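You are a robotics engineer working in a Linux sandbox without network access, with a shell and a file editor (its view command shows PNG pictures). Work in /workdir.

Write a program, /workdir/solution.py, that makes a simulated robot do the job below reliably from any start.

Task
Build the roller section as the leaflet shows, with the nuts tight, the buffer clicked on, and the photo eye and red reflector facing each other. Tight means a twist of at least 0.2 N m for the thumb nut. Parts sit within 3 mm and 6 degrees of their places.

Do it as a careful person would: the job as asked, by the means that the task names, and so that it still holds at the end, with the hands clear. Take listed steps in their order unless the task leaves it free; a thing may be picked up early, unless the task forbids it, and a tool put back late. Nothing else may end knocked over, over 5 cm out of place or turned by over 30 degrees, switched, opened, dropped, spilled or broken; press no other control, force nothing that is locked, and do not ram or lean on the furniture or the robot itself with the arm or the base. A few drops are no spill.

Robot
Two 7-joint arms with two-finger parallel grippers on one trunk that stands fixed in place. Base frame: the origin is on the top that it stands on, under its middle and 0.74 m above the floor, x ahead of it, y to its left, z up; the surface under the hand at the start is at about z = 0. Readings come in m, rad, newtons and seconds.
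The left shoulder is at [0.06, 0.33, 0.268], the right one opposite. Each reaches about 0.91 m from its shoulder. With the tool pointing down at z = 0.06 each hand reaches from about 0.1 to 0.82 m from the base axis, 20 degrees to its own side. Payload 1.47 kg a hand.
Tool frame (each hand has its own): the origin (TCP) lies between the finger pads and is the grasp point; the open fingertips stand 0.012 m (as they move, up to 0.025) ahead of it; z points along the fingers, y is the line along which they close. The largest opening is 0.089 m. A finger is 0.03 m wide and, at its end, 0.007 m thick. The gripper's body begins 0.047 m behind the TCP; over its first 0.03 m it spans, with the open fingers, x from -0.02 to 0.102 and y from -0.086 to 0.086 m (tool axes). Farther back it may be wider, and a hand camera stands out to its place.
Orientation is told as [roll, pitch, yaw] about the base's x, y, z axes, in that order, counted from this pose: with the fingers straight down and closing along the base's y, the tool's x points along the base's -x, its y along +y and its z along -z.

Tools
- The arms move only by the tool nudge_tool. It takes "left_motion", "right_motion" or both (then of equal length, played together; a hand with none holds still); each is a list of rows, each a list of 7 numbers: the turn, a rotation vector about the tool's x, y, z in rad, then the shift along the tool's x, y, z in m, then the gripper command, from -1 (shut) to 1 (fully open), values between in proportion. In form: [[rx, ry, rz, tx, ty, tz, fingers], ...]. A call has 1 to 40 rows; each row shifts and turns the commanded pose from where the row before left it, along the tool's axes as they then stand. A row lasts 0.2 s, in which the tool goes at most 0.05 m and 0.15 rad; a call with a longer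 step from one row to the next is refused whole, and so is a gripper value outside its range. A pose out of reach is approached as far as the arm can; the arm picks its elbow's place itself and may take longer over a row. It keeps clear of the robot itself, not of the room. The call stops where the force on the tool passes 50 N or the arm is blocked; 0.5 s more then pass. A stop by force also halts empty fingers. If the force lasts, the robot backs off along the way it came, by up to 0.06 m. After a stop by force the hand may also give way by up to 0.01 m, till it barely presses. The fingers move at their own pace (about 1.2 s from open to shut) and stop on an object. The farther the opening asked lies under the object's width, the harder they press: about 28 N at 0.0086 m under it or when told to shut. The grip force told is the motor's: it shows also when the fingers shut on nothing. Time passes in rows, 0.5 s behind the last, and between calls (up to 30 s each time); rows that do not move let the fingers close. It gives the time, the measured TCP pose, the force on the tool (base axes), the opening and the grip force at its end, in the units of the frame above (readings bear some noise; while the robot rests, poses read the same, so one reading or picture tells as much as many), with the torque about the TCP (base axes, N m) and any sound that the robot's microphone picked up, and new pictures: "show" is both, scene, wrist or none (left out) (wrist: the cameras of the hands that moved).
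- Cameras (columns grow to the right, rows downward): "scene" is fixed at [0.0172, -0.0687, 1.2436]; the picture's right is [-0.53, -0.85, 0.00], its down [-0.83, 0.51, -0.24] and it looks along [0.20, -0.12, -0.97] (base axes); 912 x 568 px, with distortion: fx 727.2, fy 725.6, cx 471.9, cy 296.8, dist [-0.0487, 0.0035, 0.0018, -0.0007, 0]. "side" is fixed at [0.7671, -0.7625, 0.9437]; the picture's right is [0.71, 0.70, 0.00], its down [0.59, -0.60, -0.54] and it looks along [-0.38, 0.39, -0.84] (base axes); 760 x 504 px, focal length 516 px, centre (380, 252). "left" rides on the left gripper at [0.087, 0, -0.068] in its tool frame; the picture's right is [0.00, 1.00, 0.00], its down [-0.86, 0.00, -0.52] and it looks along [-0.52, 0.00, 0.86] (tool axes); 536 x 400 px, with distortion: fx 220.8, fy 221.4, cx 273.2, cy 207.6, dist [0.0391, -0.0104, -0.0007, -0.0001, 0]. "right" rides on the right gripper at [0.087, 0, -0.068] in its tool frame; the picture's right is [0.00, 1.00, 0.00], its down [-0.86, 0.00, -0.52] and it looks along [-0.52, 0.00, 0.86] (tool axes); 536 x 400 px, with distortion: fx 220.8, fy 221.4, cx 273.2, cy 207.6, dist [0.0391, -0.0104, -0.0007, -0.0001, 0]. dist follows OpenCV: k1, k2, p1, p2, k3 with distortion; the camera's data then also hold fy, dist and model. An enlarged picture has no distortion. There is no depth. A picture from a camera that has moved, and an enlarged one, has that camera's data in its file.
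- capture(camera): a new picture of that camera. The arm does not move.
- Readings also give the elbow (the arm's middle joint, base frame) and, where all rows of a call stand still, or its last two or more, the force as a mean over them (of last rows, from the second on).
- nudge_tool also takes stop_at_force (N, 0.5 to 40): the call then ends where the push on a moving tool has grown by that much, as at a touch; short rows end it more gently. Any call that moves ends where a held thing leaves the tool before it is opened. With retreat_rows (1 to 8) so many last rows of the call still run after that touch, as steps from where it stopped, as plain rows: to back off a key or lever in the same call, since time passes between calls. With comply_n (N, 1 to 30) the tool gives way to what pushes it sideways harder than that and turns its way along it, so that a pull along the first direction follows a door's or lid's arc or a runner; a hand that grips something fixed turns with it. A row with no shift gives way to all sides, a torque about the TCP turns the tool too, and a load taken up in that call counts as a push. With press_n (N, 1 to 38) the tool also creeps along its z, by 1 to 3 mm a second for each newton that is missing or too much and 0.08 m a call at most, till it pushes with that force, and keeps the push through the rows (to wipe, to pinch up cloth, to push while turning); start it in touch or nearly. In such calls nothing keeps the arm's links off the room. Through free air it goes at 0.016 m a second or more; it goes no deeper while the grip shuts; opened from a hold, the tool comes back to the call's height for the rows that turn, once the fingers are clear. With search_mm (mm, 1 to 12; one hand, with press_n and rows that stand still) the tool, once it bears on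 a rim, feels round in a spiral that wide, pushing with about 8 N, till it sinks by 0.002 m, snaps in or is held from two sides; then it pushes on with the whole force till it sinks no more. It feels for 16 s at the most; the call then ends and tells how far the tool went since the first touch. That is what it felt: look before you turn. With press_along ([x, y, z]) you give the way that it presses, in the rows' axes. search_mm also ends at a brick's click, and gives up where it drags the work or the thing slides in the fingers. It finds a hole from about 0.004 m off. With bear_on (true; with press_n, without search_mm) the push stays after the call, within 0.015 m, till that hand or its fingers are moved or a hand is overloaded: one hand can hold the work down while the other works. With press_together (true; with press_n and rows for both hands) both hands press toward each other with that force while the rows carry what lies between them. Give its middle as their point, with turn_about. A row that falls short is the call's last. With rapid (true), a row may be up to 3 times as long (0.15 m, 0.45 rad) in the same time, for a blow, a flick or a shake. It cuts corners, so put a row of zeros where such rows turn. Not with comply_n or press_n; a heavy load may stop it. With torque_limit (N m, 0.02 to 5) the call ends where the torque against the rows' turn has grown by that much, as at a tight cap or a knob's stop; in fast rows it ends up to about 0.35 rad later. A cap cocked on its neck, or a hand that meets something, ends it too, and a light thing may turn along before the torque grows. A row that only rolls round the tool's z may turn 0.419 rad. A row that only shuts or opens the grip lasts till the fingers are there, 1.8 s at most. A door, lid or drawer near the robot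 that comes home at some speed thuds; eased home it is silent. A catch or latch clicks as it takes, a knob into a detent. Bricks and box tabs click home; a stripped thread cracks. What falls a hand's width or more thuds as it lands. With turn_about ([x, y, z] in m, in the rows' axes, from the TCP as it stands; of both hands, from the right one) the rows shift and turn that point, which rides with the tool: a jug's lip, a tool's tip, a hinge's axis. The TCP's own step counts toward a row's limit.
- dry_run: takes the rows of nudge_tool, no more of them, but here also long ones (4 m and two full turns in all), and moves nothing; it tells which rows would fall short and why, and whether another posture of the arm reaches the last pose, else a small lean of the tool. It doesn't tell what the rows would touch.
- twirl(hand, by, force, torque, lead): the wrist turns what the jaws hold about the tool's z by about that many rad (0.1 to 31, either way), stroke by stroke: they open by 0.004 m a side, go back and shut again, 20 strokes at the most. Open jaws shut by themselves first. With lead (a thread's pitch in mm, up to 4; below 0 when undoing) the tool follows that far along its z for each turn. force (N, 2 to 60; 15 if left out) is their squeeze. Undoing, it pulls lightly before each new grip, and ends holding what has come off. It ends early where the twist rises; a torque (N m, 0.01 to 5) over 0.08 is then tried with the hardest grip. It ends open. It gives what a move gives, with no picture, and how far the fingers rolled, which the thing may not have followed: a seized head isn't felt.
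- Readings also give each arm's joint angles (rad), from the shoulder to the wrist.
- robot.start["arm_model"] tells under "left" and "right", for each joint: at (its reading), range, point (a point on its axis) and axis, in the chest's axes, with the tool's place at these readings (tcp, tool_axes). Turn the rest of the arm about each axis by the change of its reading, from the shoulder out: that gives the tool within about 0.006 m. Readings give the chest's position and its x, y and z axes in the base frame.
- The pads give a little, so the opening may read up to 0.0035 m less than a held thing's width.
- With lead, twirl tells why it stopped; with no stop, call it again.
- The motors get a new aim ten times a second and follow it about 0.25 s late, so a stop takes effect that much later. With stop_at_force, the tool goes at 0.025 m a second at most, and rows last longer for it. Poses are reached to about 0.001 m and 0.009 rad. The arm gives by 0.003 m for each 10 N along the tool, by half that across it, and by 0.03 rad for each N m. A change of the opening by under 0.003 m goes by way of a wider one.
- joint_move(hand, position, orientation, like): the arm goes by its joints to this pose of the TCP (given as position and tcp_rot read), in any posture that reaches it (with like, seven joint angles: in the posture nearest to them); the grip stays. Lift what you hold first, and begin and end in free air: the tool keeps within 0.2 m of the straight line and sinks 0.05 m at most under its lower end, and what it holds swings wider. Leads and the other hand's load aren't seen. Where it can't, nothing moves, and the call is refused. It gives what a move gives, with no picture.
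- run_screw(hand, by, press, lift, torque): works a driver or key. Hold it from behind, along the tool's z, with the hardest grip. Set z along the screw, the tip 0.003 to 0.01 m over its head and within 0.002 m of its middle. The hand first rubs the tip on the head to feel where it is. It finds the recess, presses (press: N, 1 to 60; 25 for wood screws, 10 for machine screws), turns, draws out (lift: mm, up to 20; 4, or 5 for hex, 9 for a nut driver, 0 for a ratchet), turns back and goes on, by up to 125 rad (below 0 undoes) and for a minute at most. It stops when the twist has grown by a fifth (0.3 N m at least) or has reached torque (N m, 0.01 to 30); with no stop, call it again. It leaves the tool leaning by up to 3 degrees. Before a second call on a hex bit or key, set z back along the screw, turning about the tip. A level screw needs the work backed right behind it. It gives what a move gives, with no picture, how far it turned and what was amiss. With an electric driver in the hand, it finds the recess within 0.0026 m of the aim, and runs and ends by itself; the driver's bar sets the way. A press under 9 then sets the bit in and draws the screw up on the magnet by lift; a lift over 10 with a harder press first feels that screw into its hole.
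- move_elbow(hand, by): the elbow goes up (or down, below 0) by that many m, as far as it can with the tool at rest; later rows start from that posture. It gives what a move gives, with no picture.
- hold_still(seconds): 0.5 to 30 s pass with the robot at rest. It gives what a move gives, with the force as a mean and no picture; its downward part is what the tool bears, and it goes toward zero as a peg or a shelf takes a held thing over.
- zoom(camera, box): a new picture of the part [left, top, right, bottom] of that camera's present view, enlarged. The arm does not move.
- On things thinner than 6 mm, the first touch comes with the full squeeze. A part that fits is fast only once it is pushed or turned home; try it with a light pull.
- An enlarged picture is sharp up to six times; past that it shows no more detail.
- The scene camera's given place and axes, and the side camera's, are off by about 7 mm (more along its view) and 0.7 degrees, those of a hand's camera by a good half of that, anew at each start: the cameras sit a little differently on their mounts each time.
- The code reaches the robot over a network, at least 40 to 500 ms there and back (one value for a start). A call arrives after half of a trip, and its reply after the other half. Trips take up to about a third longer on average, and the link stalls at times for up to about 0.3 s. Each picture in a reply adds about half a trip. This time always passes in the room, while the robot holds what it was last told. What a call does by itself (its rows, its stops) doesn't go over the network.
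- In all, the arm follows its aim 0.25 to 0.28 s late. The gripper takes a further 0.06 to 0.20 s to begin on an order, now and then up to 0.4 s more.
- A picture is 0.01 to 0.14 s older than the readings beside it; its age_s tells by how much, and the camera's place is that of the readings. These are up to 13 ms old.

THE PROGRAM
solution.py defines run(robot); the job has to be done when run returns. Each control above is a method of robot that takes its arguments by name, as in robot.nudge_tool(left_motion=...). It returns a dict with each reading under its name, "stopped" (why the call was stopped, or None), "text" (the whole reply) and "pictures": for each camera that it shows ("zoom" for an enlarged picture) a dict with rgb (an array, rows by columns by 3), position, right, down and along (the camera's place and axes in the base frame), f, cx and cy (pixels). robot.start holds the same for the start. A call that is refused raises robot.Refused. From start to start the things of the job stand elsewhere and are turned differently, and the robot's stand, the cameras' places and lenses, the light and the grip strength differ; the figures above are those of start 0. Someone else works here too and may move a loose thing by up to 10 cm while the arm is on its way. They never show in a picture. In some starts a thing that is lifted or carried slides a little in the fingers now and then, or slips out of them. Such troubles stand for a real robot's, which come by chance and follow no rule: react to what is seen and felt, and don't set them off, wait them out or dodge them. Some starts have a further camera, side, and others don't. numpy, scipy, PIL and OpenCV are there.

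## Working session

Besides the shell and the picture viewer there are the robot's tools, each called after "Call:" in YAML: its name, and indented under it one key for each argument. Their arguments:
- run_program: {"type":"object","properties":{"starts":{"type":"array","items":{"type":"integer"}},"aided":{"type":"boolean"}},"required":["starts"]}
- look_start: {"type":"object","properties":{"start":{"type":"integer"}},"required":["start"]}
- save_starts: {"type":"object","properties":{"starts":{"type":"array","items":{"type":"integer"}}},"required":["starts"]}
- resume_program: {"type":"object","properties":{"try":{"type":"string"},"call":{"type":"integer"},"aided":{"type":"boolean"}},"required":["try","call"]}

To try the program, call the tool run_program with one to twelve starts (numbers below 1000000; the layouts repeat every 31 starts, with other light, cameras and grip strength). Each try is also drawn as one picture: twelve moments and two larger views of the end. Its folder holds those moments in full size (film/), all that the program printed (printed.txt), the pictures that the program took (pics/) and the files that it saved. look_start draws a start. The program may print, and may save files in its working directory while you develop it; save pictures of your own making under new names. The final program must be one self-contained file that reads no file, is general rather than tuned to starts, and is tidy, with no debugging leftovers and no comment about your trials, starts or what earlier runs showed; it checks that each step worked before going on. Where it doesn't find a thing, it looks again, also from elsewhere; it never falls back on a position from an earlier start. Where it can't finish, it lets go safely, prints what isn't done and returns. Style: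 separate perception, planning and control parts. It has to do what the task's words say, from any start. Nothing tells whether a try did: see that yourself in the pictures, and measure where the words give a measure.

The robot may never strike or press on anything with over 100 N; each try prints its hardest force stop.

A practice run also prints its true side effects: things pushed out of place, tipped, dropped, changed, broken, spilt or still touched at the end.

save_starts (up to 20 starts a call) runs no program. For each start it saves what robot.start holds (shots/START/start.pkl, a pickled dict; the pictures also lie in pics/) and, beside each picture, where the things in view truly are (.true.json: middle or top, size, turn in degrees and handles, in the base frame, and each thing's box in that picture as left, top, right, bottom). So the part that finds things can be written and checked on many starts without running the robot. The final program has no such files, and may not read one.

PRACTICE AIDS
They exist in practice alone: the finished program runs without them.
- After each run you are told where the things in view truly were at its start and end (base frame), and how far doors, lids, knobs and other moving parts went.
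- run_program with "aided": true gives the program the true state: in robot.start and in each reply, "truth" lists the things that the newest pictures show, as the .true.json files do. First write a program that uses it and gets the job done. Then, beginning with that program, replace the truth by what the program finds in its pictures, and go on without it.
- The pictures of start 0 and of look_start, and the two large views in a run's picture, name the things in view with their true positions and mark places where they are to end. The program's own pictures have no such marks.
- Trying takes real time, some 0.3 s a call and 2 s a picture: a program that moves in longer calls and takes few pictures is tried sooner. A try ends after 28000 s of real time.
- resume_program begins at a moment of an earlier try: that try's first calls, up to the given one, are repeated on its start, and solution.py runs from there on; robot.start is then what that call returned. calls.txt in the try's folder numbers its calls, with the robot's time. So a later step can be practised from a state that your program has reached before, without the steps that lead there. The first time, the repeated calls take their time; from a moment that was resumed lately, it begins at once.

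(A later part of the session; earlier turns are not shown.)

```bash
cd /workdir && cat src/40_plan.py | sed -n 300,560p; sed -n 314,332p src/60_build.py
```

```text
    tool: np.ndarray
    hover: np.ndarray
    back: np.ndarray
    opening: float
    cost: float

    def before(self, tool, distance):
        return shift(*distance * self.back) @ tool

    def way_in(self):
        return [self.before(self.tool, distance) for distance in (NEAR, NEARER, 0.0)]

    def resembles(self, access):
        distance, angle = gap(self.tool, access.tool)
        return self.hand == access.hand and distance < 5 * MM and angle < 0.12


@dataclass(eq=False)
class Transfer:
    """One hand takes a thing and brings it to a target pose: its place, a spot on the table from which it can go on,
    or a pose in the air where the other hand takes it over, by the grasp and the access in taking. A thing that is
    shoved is not gripped but pushed along."""
    thing: Thing
    grasp: Grasp
    pick: Access
    put: Access
    target: np.ndarray
    final: bool = False
    taking: tuple = ()
    shoved: bool = False

    @property
    def cost(self):
        return self.grasp.cost + self.pick.cost + self.put.cost


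PICK_GAPS, RELEASE_GAPS, SHUT_GAPS = (np.array(gaps) * MM for gaps in ([12, 8, 5, 3.5, 2.4, 1.6], [8, 5, 2.5], [1]))
SHOVES = (0.025, 0.05, 0.09, 0.14, 0.18)
NEAR, NEARER = 0.06, 0.032
MEETINGS, MEETING_DISTANCE = ((0.4, 0.24), (0.34, 0.27), (0.45, 0.3)), 0.11


def access(room, hand, grasp, pose, gaps, least):
    """The way to a part in this pose with the best of the fingers' gaps, or None where there is no room for it."""
    tool = pose @ grasp.hold
    cost = strain(hand, tool)
    hover = hover_over(hand, tool, grasp.kind) if cost < np.inf else None
    if hover is None or room.round_hand(tool, min(WIDEST, grasp.width + 2 * gaps[-1]))[1] < 5 * MM:
        return None
    openings = np.minimum(WIDEST, grasp.width + 2 * gaps)
    (fingers, body), opening = max(((room.round_hand(tool, opening), float(opening)) for opening in openings),
                                   key=lambda entry: min(entry[0][0], entry[0][1] / 3))
    if fingers < least or body < 5 * MM:
        return None
    for back in (UP, -tool[:3, 2]):
        way = (shift(*NEARER / 2 * back) @ tool, shift(*NEARER * back) @ tool, shift(*NEAR * back) @ tool, hover)
        spaces = np.min([room.round_hand(above, opening) for above in way], axis=0)
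        if spaces[0] >= least and spaces[1] >= 5 * MM:
            crowding = 3 * max(0.0, 1 - fingers / gaps[:2].min()) + 3 * max(0.0, 1 - min(body, spaces[1]) / (20 * MM))
            crowding += 2 * (SHOULDER_ROOM.round_hand(tool, opening)[1] < 2 * MM)
            return Access(hand, tool, hover, back, opening, cost + crowding)
    return None


def picking(room, hand, grasp, pose):
    """Rollers lie close together, but they are round and guide the fingers in."""
    return access(room, hand, grasp, pose, PICK_GAPS, (0.2 if grasp.kind in ROLLERS else 1.5) * MM)


def in_the_air(hand, tool, opening):
    """The way to a pose in free air, along the fingers."""
    return Access(hand, tool, tool @ shift(z=-MEETING_DISTANCE), -tool[:3, 2], opening, strain(hand, tool))


class Planner:
    """Lists the transfers that bring a step's part to its place, or nearer to it, the best first.

    Parts that are astray, having fallen or come to lie on the plate, come first, before anything is built over them."""

    def __init__(self, scene, step, busy_hand):
        self.scene, self.step, self.busy_hand = scene, step, busy_hand
        self.room = Room(scene.things)
        self.parts = scene.loose_of(step.kind)
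        self.astray = [thing for thing in self.parts
                       if not self._ready(thing) or extent(thing.kind, thing.pose, UP)[0] > 8 * MM]
        self.places = [scene.plate.pose @ step.place @ spin for spin in spins(step.kind.spin)]
        self._rooms, self._placings = {}, {}

    @staticmethod
    def _ready(thing):
        return not thing.askew and not thing.inverted and upright(thing.kind, thing.pose)

    def _ranked(self, transfers):
        return sorted(transfers, key=lambda transfer: transfer.cost + 0.3 * (transfer.pick.hand != self.busy_hand))

    def transfers(self):
        for parts in (self.astray, [thing for thing in self.parts if thing not in self.astray]):
            yield from self._ranked(transfer for thing in parts for transfer in self._onward(thing, self.room, thing))
            for cramped, thing in itertools.product((False, True), parts):
                yield from self._detours(thing, cramped, self.room)
            for thing in parts if self.step.kind in ROLLERS else ():
                yield from self._detours(thing, True, self._wedging_room(thing))

    def shoves(self):
        """The transfers that push a part out of a spot where it can't be gripped."""
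        moves = [move for thing in self.parts for move in self._moves(thing)]
        for _, thing, way in sorted(moves, key=lambda move: move[0]):
            yield from self._ranked(itertools.islice(self._shoves(thing, way), 24))[:6]

    def _moves(self, thing):
        """The free straight ways of a part along its own axes, each with the cost of gripping it after that, by when
        one that is askew will lie flat."""
        kind, others, table, flat = thing.kind, self.scene.without(thing), self.scene.table, thing.pose
        if thing.askew:
            spot, attitude, _ = nearest_rest(thing)
            flat = spot @ laid(kind, attitude, extent(kind, thing.pose, UP)[0])
        room, grasps = Room(others), all_grasps(Thing(kind, plainest(kind, flat)), False)[:40]
        for axis, sign in itertools.product(thing.pose[:3, :3].T, (1, -1)):
            for way in np.outer(SHOVES, sign * unit(axis * (1, 1, 0))) if abs(axis[2]) < 0.72 else ():
                pose = shift(*way) @ plainest(kind, flat)
                passed = (shift(*part) @ thing.pose for part in spaced(np.zeros(3), way, 0.01))
                on_table = (pose[:2, 3] > table.low + 0.08).all() and (pose[:2, 3] < table.high - 0.08).all()
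                if not on_table or not all(room.admits(kind, each) for each in passed):
                    break
                there = Room(others + [Thing(kind, pose)])
                costs = [grasp.cost + pick.cost for grasp in grasps for hand in HANDS
                         for pick in [picking(there, hand, grasp, pose)] if pick]
                if costs:
                    yield min(costs) + 10 * np.linalg.norm(way), thing, way

    def _shoves(self, thing, way):
        room, target = Room(self.scene.without(thing)), shift(*way) @ thing.pose
        for grasp, hand in itertools.product(shoving_grasps(thing, unit(way)), HANDS):
            pick = access(self.room, hand, grasp, thing.pose, SHUT_GAPS, 0.2 * MM)
            put = pick and access(room, hand, grasp, target, SHUT_GAPS, 0.2 * MM)
            if put:
                tools = [shift(*part) @ pick.tool for part in spaced(np.zeros(3), way, 0.015)]
                fingers, body = np.min([room.round_hand(tool, pick.opening) for tool in tools], axis=0)
                if fingers > 0 and body > 5 * MM and min(STAND_ROOM.from_hand(tool, 0.0) for tool in tools) > 0.022:
                    yield Transfer(thing, grasp, pick, put, target, shoved=True)

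    def _wedging_room(self, roller):
        """A finger can work its way in between two rollers that lie close, as if the other one were thinner."""
        return Room([Thing(ROLLER_CORE, thing.pose) if thing.kind in ROLLERS and thing is not roller else thing
                     for thing in self.scene.things])

    def _placing_room(self, absent):
        """What is round the place once this part has been taken up, or None if another one is in the place's way."""
        if absent not in self._rooms:
            strays = Room([thing for thing in self.astray if thing is not absent])
            free = min(strays.round_part(self.step.kind, shift(z=rise) @ self.places[0]) for rise in (0.0, self.step.entry))
            self._rooms[absent] = Room(self.scene.without(absent)) if free > 0.5 * MM else None
        return self._rooms[absent]

    def placing(self, hand, grasp, place, absent=None):
        """The way to a place, or None unless the fingers have room there both shut and open."""
        absent = absent if absent in self.astray else None
        key, room = (hand, absent, (place @ grasp.hold).round(4).tobytes()), self._placing_room(absent)
        if key not in self._placings:
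            way = room and access(room, hand, grasp, place, RELEASE_GAPS, 0.2 * MM)
            self._placings[key] = way if way and room.round_hand(way.tool, grasp.width + 2 * MM)[0] > 0 else None
        return self._placings[key]

    def twirlings(self):
        """The grasp on a nut that sits at the start of its thread, and the ways to it; first those from which the hand
        has room to turn to either side."""
        raised = [shift(z=THREAD_LENGTH) @ place for place in self.places]
        grasp, ranked = next(plain_grasps(Thing(NUT, raised[0]))), []
        for hand in HANDS:
            ways = [self.placing(hand, grasp, place) for place in raised]
            costs = np.array([way.cost if way else 10.0 for way in ways])
            swept = np.mean([np.roll(costs, by) for by in range(-2, 3)], axis=0) + (hand != self.busy_hand)
            ranked += [(cost, way) for cost, way in zip(swept, ways) if way]
        return grasp, [way for _, way in sorted(ranked, key=lambda entry: entry[0])]

    def _onward(self, thing, room, absent):
        """The transfers that take a part that lies flat to its place, or to the other hand if it has to be turned."""
        if thing.askew:
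            return
        for grasp, hand in itertools.product(final_grasps(thing) if self._ready(thing) else giving_grasps(thing), HANDS):
            if self._ready(thing):
                puts = [(put, place, True) for place in self.places
                        for put in [self.placing(hand, grasp, place, absent)] if put]
            else:
                puts = list(self._meetings(thing, hand, grasp))
            pick = puts and picking(room, hand, grasp, thing.pose)
            if pick:
                yield Transfer(thing, grasp, pick, *min(puts, key=lambda entry: entry[0].cost))

    def _meetings(self, thing, hand, grasp):
        """Where the hand can hold a part out, leaning to its own side, so that the other one gets it nearer upright by
        leaning to the other side."""
        kind = thing.kind
        lean = turn(x=-OUTWARD[hand] * (np.pi / 2 if kind in FACE_TO_FACE else np.pi / 4))
        for (x, z), spin in itertools.product(MEETINGS, spins(2)):
            put = in_the_air(hand, shift(x, 0.0, z) @ lean @ spin @ FINGERS_DOWN, grasp.width + 20 * MM)
            target = put.tool @ inverse(grasp.hold)
            rest = lean @ pose_of(rotation=target[:3, :3])
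            nearer = thing.inverted or quarter_turns(kind, rest) < quarter_turns(kind, thing.pose)
            if not nearer or self.room.round_part(kind, target) < 0.02:
                continue
            takings = [(taken, in_the_air(other(hand), target @ taken.hold, taken.width + 24 * MM))
                       for taken in plain_grasps(Thing(kind, rest), FACE_TO_FACE.get(kind, 0.0))
                       if abs(taken.hold[0, 3] + grasp.hold[0, 3]) < MM and taken.width < WIDEST / 2]
            taking = min(takings, key=lambda entry: entry[1].cost)
            put.cost += taking[1].cost
            if put.cost < np.inf:
                yield put, target, False, taking

    def _detours(self, thing, cramped, room):
        """The transfers that lay a part elsewhere on the table. They are checked in batches, as that takes time."""
        grasps = all_grasps(thing, cramped)
        for first in range(0, len(grasps), 40):
            picks = [(grasp, pick) for grasp in grasps[first:first + 40] for hand in HANDS
                     for pick in [picking(room, hand, grasp, thing.pose)] if pick]
            for grasp, pick in sorted(picks, key=lambda entry: entry[0].cost + entry[1].cost)[:8]:
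                for put, target in itertools.islice(self.set_downs(pick.hand, grasp, thing), 1):
                    yield Transfer(thing, grasp, pick, put, target)

    def _can_go_on(self, thing, room, absent):
        if self._ready(thing) or giving_grasps(thing):
            return any(onward.cost < 7 for onward in self._onward(thing, room, absent))
        turns = quarter_turns(thing.kind, thing.pose)
        return any(picking(room, hand, grasp, thing.pose) for grasp in all_grasps(thing, False)
                   if grasp.cost < QUARTER_TURN_COST * turns for hand in HANDS)

    def set_downs(self, hand, grasp, absent=None, going_on=True):
        """The ways to free spots on the table, and the part's poses there; with going_on, only spots from which a hand
        can go on with it."""
        others = self.scene.without(absent)
        for target in itertools.islice(self._spots(others + self.scene.bumps, hand, grasp), 24 if going_on else 200):
            there = Thing(grasp.kind, plainest(grasp.kind, target))
            room = Room(others + [there])
            put = access(room, hand, grasp, target, RELEASE_GAPS, 2 * MM)
            if put and (not going_on or self._can_go_on(there, room, absent)):
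                yield put, target

    def _spots(self, others, hand, grasp):
        """Poses of a held part on the table, those with the most room and the easiest reach first."""
        kind, table = grasp.kind, self.scene.table
        area = Map((0.1, max(table.low[1] + 0.05, -0.62)), (0.62, min(table.high[1] - 0.05, 0.62)), 4 * MM)
        free = area.free_space(Room(others).points)
        hands = [each for each in HANDS if in_reach(each, shift(z=0.1) @ self.places[0] @ FINGERS_DOWN)]
        places = np.array(list(itertools.product(*(np.arange(low, high, 0.02) for low, high in zip(area.low, area.high)))))
        reaches = {each: np.linalg.norm(places - SHOULDERS[each][:2], axis=1) for each in HANDS}
        awkward = {each: 15 * np.maximum(np.abs(reach - 0.43) - 0.13, 0.0) for each, reach in reaches.items()}
        costs = awkward[hand] + np.min([awkward[each] for each in hands or HANDS], axis=0)
        wanted = 0.06 if upright(kind, grasp.rest) and abs((grasp.rest @ grasp.hold)[2, 2]) > 0.9 else 0.11
        found = []
        for yaw in np.arange(0, 2 * np.pi, np.pi / 8):
            rest = turn(z=yaw - yaw_of(grasp.rest @ grasp.hold)) @ laid(kind, grasp.rest)
            outline = moved(rest, kind.shape.skin[::max(1, len(kind.shape.skin) // 120)])[:, :2]
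            spaces = sample(free, (places[:, None] + outline - area.low) / area.cell, cv2.BORDER_CONSTANT).min(axis=1)
            total = np.where(spaces > 0.012, costs + 2.4 * np.maximum(1 - spaces / wanted, 0.0), np.inf)
            for _ in range(4):
                index = total.argmin()
                target = shift(*places[index]) @ rest
                found.append((total[index] + strain(hand, target @ grasp.hold), target))
                total[np.linalg.norm(places - places[index], axis=1) < 0.07] = np.inf
        return [target for cost, target in sorted(found, key=lambda entry: entry[0]) if cost < np.inf]
    def pick(self, transfer):
        thing = transfer.thing
        try:
            self.grip(transfer.grasp, transfer.pick, thing.pose @ transfer.grasp.hold, (5 if thing.askew else 2.5) * MM)
        except Trouble:
            self.forget(thing)
            raise
        self.scene.loose.remove(thing)
        self.arm.load = transfer.grasp
        self.withdraw()

    def shove(self, transfer):
        """Pushes the part along with the shut fingers. It is then looked at anew."""
        arm, thing = self.arm, transfer.thing
        start, way = thing.pose @ transfer.grasp.hold, (transfer.put.tool - transfer.pick.tool)[:3, 3]
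        print(f"the {thing.kind.name} can't be gripped where it lies, so it is pushed along")
        if arm.approach(transfer.pick.before(start, NEARER), 6) > 4 * MM or arm.approach(start, 6) > 4 * MM:
            self.forget(thing)
            raise Trouble(f"the fingers met something beside the {thing.kind.name}")
```

```bash
cd /workdir && ./mk "dict(steps=[0,1,8,9], drop=1, along=0, kinds=['side rail','guide bar'])" && ./py dev_names.py | tail -4
```

```text
2994 lines
unused: ['__post_init__']
attributes not defined here: ['Refused', 'T', 'all', 'any', 'append', 'argmax', 'argmin', 'as_matrix', 'as_rotvec', 'astype', 'choice', 'copy', 'default_rng', 'dirichlet', 'dry_run', 'exponential', 'extend', 'fromkeys', 'get', 'imag', 'index', 'integers', 'items', 'join', 'max', 'mean', 'min', 'neighbors', 'norm', 'normal', 'permutation', 'pop', 'prod', 'ravel', 'real', 'reduceat', 'remove', 'reshape', 'round', 'setdefault', 'simplices', 'solve', 'start', 'sum', 'suppress', 'take', 'tobytes', 'tolist', 'transpose', 'uniform', 'values', 'zoom']
stored, never read: []
long lines: 6
```

Call:
run_program:
  starts: [39,47,44,42,40,45]
  aided: true

```text
start 39: the program ran to its end; ended at 788 s after 327 calls; force stops 0; side effects: section rail was dropped, not set down; section guide was dropped, not set down; section guide was dropped, not set down; picture: runs/025_start39/film.png
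truly, at the start (base frame, m): conveyor bed plate middle [0.437, -0.037, 0.046], turned -89.0 degrees; slotted side rail middle [0.344, -0.256, 0.018], turned -2.0 degrees; guide bar middle [0.36, -0.341, 0.009], turned 0.0 degrees; slotted side rail middle [0.378, -0.306, 0.018], turned -1.0 degrees; guide bar middle [0.351, -0.383, 0.009], turned 177.0 degrees; steel roller middle [0.318, 0.544, 0.016], turned 16.0 degrees; steel roller middle [0.377, 0.292, 0.022], turned -92.0 degrees; steel roller middle [0.516, 0.288, 0.022], turned -92.0 degrees; red rubber roller middle [0.399, 0.415, 0.016], turned -8.0 degrees; steel roller middle [0.33, 0.293, 0.022], turned -92.0 degrees; red rubber roller middle [0.102, 0.172, 0.016], turned -20.0 degrees; end stop middle [0.233, 0.444, 0.031], turned -108.0 degrees; post sleeve middle [0.236, -0.167, 0.028], turned 12.0 degrees; post sleeve middle [0.188, 0.095, 0.028], turned -133.0 degrees; photo eye middle [0.206, -0.004, 0.011], turned -166.0 degrees; reflector middle [0.232, -0.113, 0.011], turned -21.0 degrees
truly, at the end (base frame, m): conveyor bed plate middle [0.436, -0.038, 0.046], turned -89.0 degrees; slotted side rail middle [0.366, -0.023, 0.028], turned -89.0 degrees; guide bar middle [0.506, -0.019, 0.055], turned 91.0 degrees; slotted side rail middle [0.505, -0.02, 0.028], turned 91.0 degrees; guide bar middle [0.366, -0.024, 0.055], turned -89.0 degrees; steel roller middle [0.318, 0.544, 0.016], turned 16.0 degrees; steel roller middle [0.377, 0.292, 0.022], turned -92.0 degrees; steel roller middle [0.516, 0.288, 0.022], turned -92.0 degrees; red rubber roller middle [0.399, 0.415, 0.016], turned -8.0 degrees; steel roller middle [0.33, 0.293, 0.022], turned -92.0 degrees; red rubber roller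 middle [0.102, 0.172, 0.016], turned -20.0 degrees; end stop middle [0.233, 0.444, 0.031], turned -108.0 degrees; post sleeve middle [0.236, -0.167, 0.028], turned 12.0 degrees; post sleeve middle [0.188, 0.095, 0.028], turned -133.0 degrees; photo eye middle [0.206, -0.004, 0.011], turned -166.0 degrees; reflector middle [0.232, -0.113, 0.011], turned -21.0 degrees
[41] stock lacking: [] weak: []
[52] TEST DROP side rail [ 0.363 -0.244  0.25 ] [-0. -0.  1.]
[55] side rail 1: test drop
[100] TEST DROP side rail [ 0.368 -0.23   0.249] [-0.  0.  1.]
[103] side rail 2: test drop
[125] side rail 2: the side rail has slipped out of the fingers
[209] TEST DROP guide bar [ 0.38  -0.327  0.25 ] [-0.  0.  1.]
[212] guide bar 1: test drop
[254] TEST DROP guide bar [ 0.364 -0.36   0.25 ] [-0. -0.  1.]
[257] guide bar 2: test drop
[327] end; done 4 t 788 cpu 50 MB 343

start 47: the program ran to its end; ended at 587 s after 292 calls; force stops 0; side effects: section rail was dropped, not set down; section guide was dropped, not set down; section guide was dropped, not set down; section rail was dropped, not set down; picture: runs/025_start47/film.png
truly, at the start (base frame, m): conveyor bed plate middle [0.442, -0.031, 0.046], turned -91.0 degrees; slotted side rail middle [0.345, -0.256, 0.018], turned 2.0 degrees; guide bar middle [0.335, -0.361, 0.009], turned 177.0 degrees; slotted side rail middle [0.33, -0.312, 0.018], turned -1.0 degrees; guide bar middle [0.35, -0.436, 0.009], turned -167.0 degrees; steel roller middle [0.469, 0.524, 0.016], turned -10.0 degrees; steel roller middle [0.331, 0.324, 0.022], turned -89.0 degrees; steel roller middle [0.47, 0.327, 0.022], turned -89.0 degrees; red rubber roller middle [0.377, 0.325, 0.022], turned -89.0 degrees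; steel roller middle [0.065, 0.139, 0.016], turned 82.0 degrees; red rubber roller middle [0.424, 0.326, 0.022], turned -89.0 degrees; end stop middle [0.289, 0.485, 0.031], turned -71.0 degrees; post sleeve middle [0.182, -0.212, 0.028], turned -163.0 degrees; post sleeve middle [0.276, -0.015, 0.028], turned 82.0 degrees; photo eye middle [0.221, 0.128, 0.011], turned -171.0 degrees; reflector middle [0.171, -0.067, 0.011], turned 26.0 degrees
truly, at the end (base frame, m): conveyor bed plate middle [0.442, -0.031, 0.046], turned -91.0 degrees; slotted side rail middle [0.511, -0.017, 0.028], turned 89.0 degrees; guide bar middle [0.513, -0.017, 0.055], turned -91.0 degrees; slotted side rail middle [0.373, -0.014, 0.028], turned 89.0 degrees; guide bar middle [0.373, -0.013, 0.055], turned -91.0 degrees; steel roller middle [0.469, 0.524, 0.016], turned -10.0 degrees; steel roller middle [0.331, 0.324, 0.022], turned -89.0 degrees; steel roller middle [0.47, 0.327, 0.022], turned -89.0 degrees; red rubber roller middle [0.377, 0.325, 0.022], turned -89.0 degrees; steel roller middle [0.065, 0.139, 0.016], turned 82.0 degrees; red rubber roller middle [0.424, 0.326, 0.022], turned -89.0 degrees; end stop middle [0.289, 0.485, 0.031], turned -71.0 degrees; post sleeve middle [0.182, -0.212, 0.028], turned -163.0 degrees; post sleeve middle [0.276, -0.015, 0.028], turned 82.0 degrees; photo eye middle [0.221, 0.128, 0.011], turned -171.0 degrees; reflector middle [0.171, -0.067, 0.011], turned 26.0 degrees
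[41] stock lacking: [] weak: []
[52] TEST DROP side rail [ 0.361 -0.241  0.25 ] [0. 0. 1.]
[55] side rail 1: test drop
[145] TEST DROP side rail [ 0.342 -0.295  0.25 ] [0. 0. 1.]
[148] side rail 2: test drop
[191] TEST DROP guide bar [ 0.356 -0.343  0.249] [ 0. -0.  1.]
[194] guide bar 1: test drop
[240] TEST DROP guide bar [ 0.372 -0.411  0.249] [-0.01 -0.    1.  ]
[243] guide bar 2: test drop
[292] end; done 4 t 587 cpu 37 MB 343

start 44: the program ran to its end; ended at 773 s after 348 calls; force stops 0; side effects: section guide was dropped, not set down; section rail was dropped, not set down; section rail was dropped, not set down; picture: runs/025_start44/film.png
truly, at the start (base frame, m): conveyor bed plate middle [0.441, 0.0, 0.046], turned -87.0 degrees; slotted side rail middle [0.357, -0.218, 0.018], turned 1.0 degrees; guide bar middle [0.43, -0.346, 0.009], turned 3.0 degrees; slotted side rail middle [0.349, -0.273, 0.018], turned -4.0 degrees; guide bar middle [0.541, -0.485, 0.009], turned -1.0 degrees; steel roller middle [0.285, 0.321, 0.022], turned -93.0 degrees; steel roller middle [0.378, 0.316, 0.022], turned -93.0 degrees; steel roller middle [0.44, 0.511, 0.016], turned -145.0 degrees; red rubber roller middle [0.424, 0.313, 0.022], turned -93.0 degrees; steel roller middle [0.331, 0.319, 0.022], turned -93.0 degrees; red rubber roller middle [0.471, 0.311, 0.022], turned -93.0 degrees; end stop middle [0.213, 0.435, 0.031], turned -71.0 degrees; post sleeve middle [0.289, -0.135, 0.028], turned 10.0 degrees; post sleeve middle [0.279, -0.026, 0.028], turned 57.0 degrees; photo eye middle [0.264, -0.092, 0.011], turned 85.0 degrees; reflector middle [0.187, 0.077, 0.011], turned 84.0 degrees
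truly, at the end (base frame, m): conveyor bed plate middle [0.441, 0.0, 0.046], turned -87.0 degrees; slotted side rail middle [0.371, 0.012, 0.028], turned 93.0 degrees; guide bar middle [0.371, 0.013, 0.055], turned -87.0 degrees; slotted side rail middle [0.51, 0.02, 0.028], turned 93.0 degrees; guide bar middle [0.511, 0.019, 0.055], turned 93.0 degrees; steel roller middle [0.285, 0.321, 0.022], turned -93.0 degrees; steel roller middle [0.378, 0.316, 0.022], turned -93.0 degrees; steel roller middle [0.44, 0.511, 0.016], turned -145.0 degrees; red rubber roller middle [0.424, 0.313, 0.022], turned -93.0 degrees; steel roller middle [0.331, 0.319, 0.022], turned -93.0 degrees; red rubber roller middle [0.471, 0.311, 0.022], turned -93.0 degrees; end stop middle [0.213, 0.435, 0.031], turned -71.0 degrees; post sleeve middle [0.289, -0.135, 0.028], turned 10.0 degrees; post sleeve middle [0.279, -0.026, 0.028], turned 57.0 degrees; photo eye middle [0.264, -0.092, 0.011], turned 85.0 degrees; reflector middle [0.187, 0.077, 0.011], turned 84.0 degrees
[41] stock lacking: [] weak: [('roller rack', 0.47)]
[53] TEST DROP side rail [ 0.365 -0.258  0.252] [-0. -0.  1.]
[56] side rail 1: test drop
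[101] TEST DROP side rail [ 0.364 -0.204  0.251] [-0.  0.  1.]
[104] side rail 2: test drop
[191] TEST DROP guide bar [ 0.446 -0.324  0.251] [0.   0.01 1.  ]
[194] guide bar 1: test drop
[278] TEST DROP guide bar [ 0.247 -0.172  0.25 ] [-0. -0.  1.]
[281] guide bar 2: test drop
[348] end; done 4 t 773 cpu 49 MB 343

start 42: the program ran to its end; ended at 655 s after 336 calls; force stops 0; side effects: section guide was dropped, not set down; section guide was dropped, not set down; section rail was dropped, not set down; section rail was dropped, not set down; picture: runs/025_start42/film.png
truly, at the start (base frame, m): conveyor bed plate middle [0.447, -0.024, 0.046], turned -89.0 degrees; slotted side rail middle [0.517, -0.459, 0.018], turned 5.0 degrees; guide bar middle [0.385, -0.35, 0.009], turned -3.0 degrees; slotted side rail middle [0.369, -0.296, 0.018], turned -2.0 degrees; guide bar middle [0.371, -0.398, 0.009], turned -1.0 degrees; steel roller middle [0.245, 0.325, 0.022], turned -102.0 degrees; steel roller middle [0.336, 0.305, 0.022], turned -102.0 degrees; steel roller middle [0.472, 0.275, 0.022], turned -102.0 degrees; red rubber roller middle [0.541, 0.476, 0.016], turned -133.0 degrees; steel roller middle [0.225, 0.013, 0.016], turned -36.0 degrees; red rubber roller middle [0.427, 0.285, 0.022], turned -102.0 degrees; end stop middle [0.176, 0.443, 0.031], turned -82.0 degrees; post sleeve middle [0.221, 0.118, 0.028], turned 86.0 degrees; post sleeve middle [0.283, -0.222, 0.028], turned 120.0 degrees; photo eye middle [0.287, 0.165, 0.011], turned -17.0 degrees; reflector middle [0.111, -0.188, 0.011], turned -61.0 degrees
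truly, at the end (base frame, m): conveyor bed plate middle [0.447, -0.024, 0.046], turned -89.0 degrees; slotted side rail middle [0.376, -0.009, 0.028], turned -89.0 degrees; guide bar middle [0.516, -0.006, 0.055], turned 91.0 degrees; slotted side rail middle [0.517, -0.006, 0.028], turned 91.0 degrees; guide bar middle [0.378, -0.01, 0.055], turned 91.0 degrees; steel roller middle [0.245, 0.325, 0.022], turned -102.0 degrees; steel roller middle [0.336, 0.305, 0.022], turned -102.0 degrees; steel roller middle [0.472, 0.275, 0.022], turned -102.0 degrees; red rubber roller middle [0.541, 0.476, 0.016], turned -133.0 degrees; steel roller middle [0.225, 0.013, 0.016], turned -36.0 degrees; red rubber roller middle [0.427, 0.285, 0.022], turned -102.0 degrees; end stop middle [0.176, 0.443, 0.031], turned -82.0 degrees; post sleeve middle [0.221, 0.118, 0.028], turned 86.0 degrees; post sleeve middle [0.283, -0.222, 0.028], turned 120.0 degrees; photo eye middle [0.287, 0.165, 0.011], turned -17.0 degrees; reflector middle [0.111, -0.188, 0.011], turned -61.0 degrees
[39] stock lacking: [] weak: []
[50] TEST DROP side rail [ 0.388 -0.277  0.25 ] [ 0.01 -0.    1.  ]
[53] side rail 1: test drop
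[145] TEST DROP side rail [ 0.525 -0.418  0.25 ] [0. 0. 1.]
[148] side rail 2: test drop
[234] TEST DROP guide bar [ 0.404 -0.333  0.25 ] [0. 0. 1.]
[237] guide bar 1: test drop
[285] TEST DROP guide bar [ 0.385 -0.374  0.251] [0. 0. 1.]
[288] guide bar 2: test drop
[336] end; done 4 t 655 cpu 45 MB 343

start 40: the program ran to its end; ended at 579 s after 281 calls; force stops 0; side effects: section rail was dropped, not set down; section guide was dropped, not set down; picture: runs/025_start40/film.png
truly, at the start (base frame, m): conveyor bed plate middle [0.434, -0.022, 0.046], turned -92.0 degrees; slotted side rail middle [0.283, -0.244, 0.018], turned 2.0 degrees; guide bar middle [0.46, -0.48, 0.009], turned -6.0 degrees; slotted side rail middle [0.365, -0.348, 0.018], turned -177.0 degrees; guide bar middle [0.483, -0.423, 0.009], turned 0.0 degrees; steel roller middle [0.466, 0.501, 0.016], turned -54.0 degrees; steel roller middle [0.396, 0.305, 0.022], turned -88.0 degrees; steel roller middle [0.535, 0.309, 0.022], turned -88.0 degrees; red rubber roller middle [0.442, 0.306, 0.022], turned -88.0 degrees; steel roller middle [0.349, 0.303, 0.022], turned -88.0 degrees; red rubber roller middle [0.489, 0.308, 0.022], turned -88.0 degrees; end stop middle [0.276, 0.444, 0.031], turned -84.0 degrees; post sleeve middle [0.178, -0.299, 0.028], turned -80.0 degrees; post sleeve middle [0.483, -0.244, 0.028], turned 143.0 degrees; photo eye middle [0.263, -0.136, 0.011], turned -153.0 degrees; reflector middle [0.183, 0.288, 0.011], turned 172.0 degrees
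truly, at the end (base frame, m): conveyor bed plate middle [0.434, -0.022, 0.046], turned -92.0 degrees; slotted side rail middle [0.364, -0.004, 0.028], turned -92.0 degrees; guide bar middle [0.504, -0.007, 0.055], turned 88.0 degrees; slotted side rail middle [0.505, -0.008, 0.028], turned -92.0 degrees; guide bar middle [0.365, -0.005, 0.055], turned 88.0 degrees; steel roller middle [0.466, 0.501, 0.016], turned -54.0 degrees; steel roller middle [0.396, 0.305, 0.022], turned -88.0 degrees; steel roller middle [0.535, 0.309, 0.022], turned -88.0 degrees; red rubber roller middle [0.442, 0.306, 0.022], turned -88.0 degrees; steel roller middle [0.349, 0.303, 0.022], turned -88.0 degrees; red rubber roller middle [0.489, 0.308, 0.022], turned -88.0 degrees; end stop middle [0.276, 0.444, 0.031], turned -84.0 degrees; post sleeve middle [0.178, -0.299, 0.028], turned -80.0 degrees; post sleeve middle [0.483, -0.244, 0.028], turned 143.0 degrees; photo eye middle [0.263, -0.136, 0.011], turned -153.0 degrees; reflector middle [0.183, 0.288, 0.011], turned 172.0 degrees
[41] stock lacking: [] weak: []
[51] TEST DROP side rail [ 0.308 -0.228  0.248] [ 0.01 -0.    1.  ]
[54] side rail 1: test drop
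[138] TEST DROP side rail [ 0.218 -0.123  0.249] [-0.  0.  1.]
[141] side rail 2: test drop
[190] TEST DROP guide bar [ 0.496 -0.395  0.25 ] [-0. -0.  1.]
[193] guide bar 1: test drop
[236] TEST DROP guide bar [ 0.502 -0.361  0.249] [ 0. -0.  1.]
[239] guide bar 2: test drop
[281] end; done 4 t 579 cpu 41 MB 347

start 45: the program ran to its end; ended at 540 s after 283 calls; force stops 0; side effects: section guide was dropped, not set down; section rail was dropped, not set down; section rail was dropped, not set down; picture: runs/025_start45/film.png
truly, at the start (base frame, m): conveyor bed plate middle [0.445, 0.077, 0.046], turned -90.0 degrees; slotted side rail middle [0.123, -0.125, 0.018], turned -176.0 degrees; guide bar middle [0.464, -0.261, 0.009], turned -179.0 degrees; slotted side rail middle [0.347, -0.196, 0.018], turned 1.0 degrees; guide bar middle [0.408, -0.36, 0.009], turned 3.0 degrees; steel roller middle [0.108, 0.52, 0.016], turned 110.0 degrees; steel roller middle [0.405, 0.392, 0.022], turned -95.0 degrees; steel roller middle [0.571, 0.554, 0.016], turned 31.0 degrees; red rubber roller middle [0.451, 0.387, 0.022], turned -95.0 degrees; steel roller middle [0.359, 0.396, 0.022], turned -95.0 degrees; red rubber roller middle [0.498, 0.383, 0.022], turned -95.0 degrees; end stop middle [0.268, 0.573, 0.031], turned -53.0 degrees; post sleeve middle [0.261, 0.162, 0.028], turned 40.0 degrees; post sleeve middle [0.29, 0.045, 0.028], turned -120.0 degrees; photo eye middle [0.156, -0.007, 0.011], turned -82.0 degrees; reflector middle [0.246, -0.06, 0.011], turned 43.0 degrees
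truly, at the end (base frame, m): conveyor bed plate middle [0.445, 0.077, 0.046], turned -90.0 degrees; slotted side rail middle [0.375, 0.093, 0.028], turned 90.0 degrees; guide bar middle [0.515, 0.093, 0.055], turned -90.0 degrees; slotted side rail middle [0.515, 0.092, 0.028], turned 90.0 degrees; guide bar middle [0.376, 0.094, 0.055], turned -90.0 degrees; steel roller middle [0.108, 0.52, 0.016], turned 110.0 degrees; steel roller middle [0.405, 0.392, 0.022], turned -95.0 degrees; steel roller middle [0.571, 0.554, 0.016], turned 31.0 degrees; red rubber roller middle [0.451, 0.387, 0.022], turned -95.0 degrees; steel roller middle [0.359, 0.396, 0.022], turned -95.0 degrees; red rubber roller middle [0.498, 0.383, 0.022], turned -95.0 degrees; end stop middle [0.268, 0.573, 0.031], turned -53.0 degrees; post sleeve middle [0.261, 0.162, 0.028], turned 40.0 degrees; post sleeve middle [0.29, 0.045, 0.028], turned -120.0 degrees; photo eye middle [0.156, -0.007, 0.011], turned -82.0 degrees; reflector middle [0.246, -0.06, 0.011], turned 43.0 degrees
[41] stock lacking: [] weak: []
[51] TEST DROP side rail [ 0.37  -0.174  0.249] [0. 0. 1.]
[54] side rail 1: test drop
[98] TEST DROP side rail [ 0.152 -0.116  0.252] [-0.01  0.    1.  ]
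[101] side rail 2: test drop
[146] TEST DROP guide bar [ 0.43  -0.336  0.25 ] [0. 0. 1.]
[149] guide bar 1: test drop
[190] TEST DROP guide bar [ 0.443 -0.305  0.25 ] [-0.01  0.    1.  ]
[193] guide bar 2: test drop
[283] end; done 4 t 540 cpu 35 MB 338
```

```bash
cd /workdir && cp -r src backup/src_025 && ./mk "dict(shove=0.2)"
```

```text
2994 lines
```

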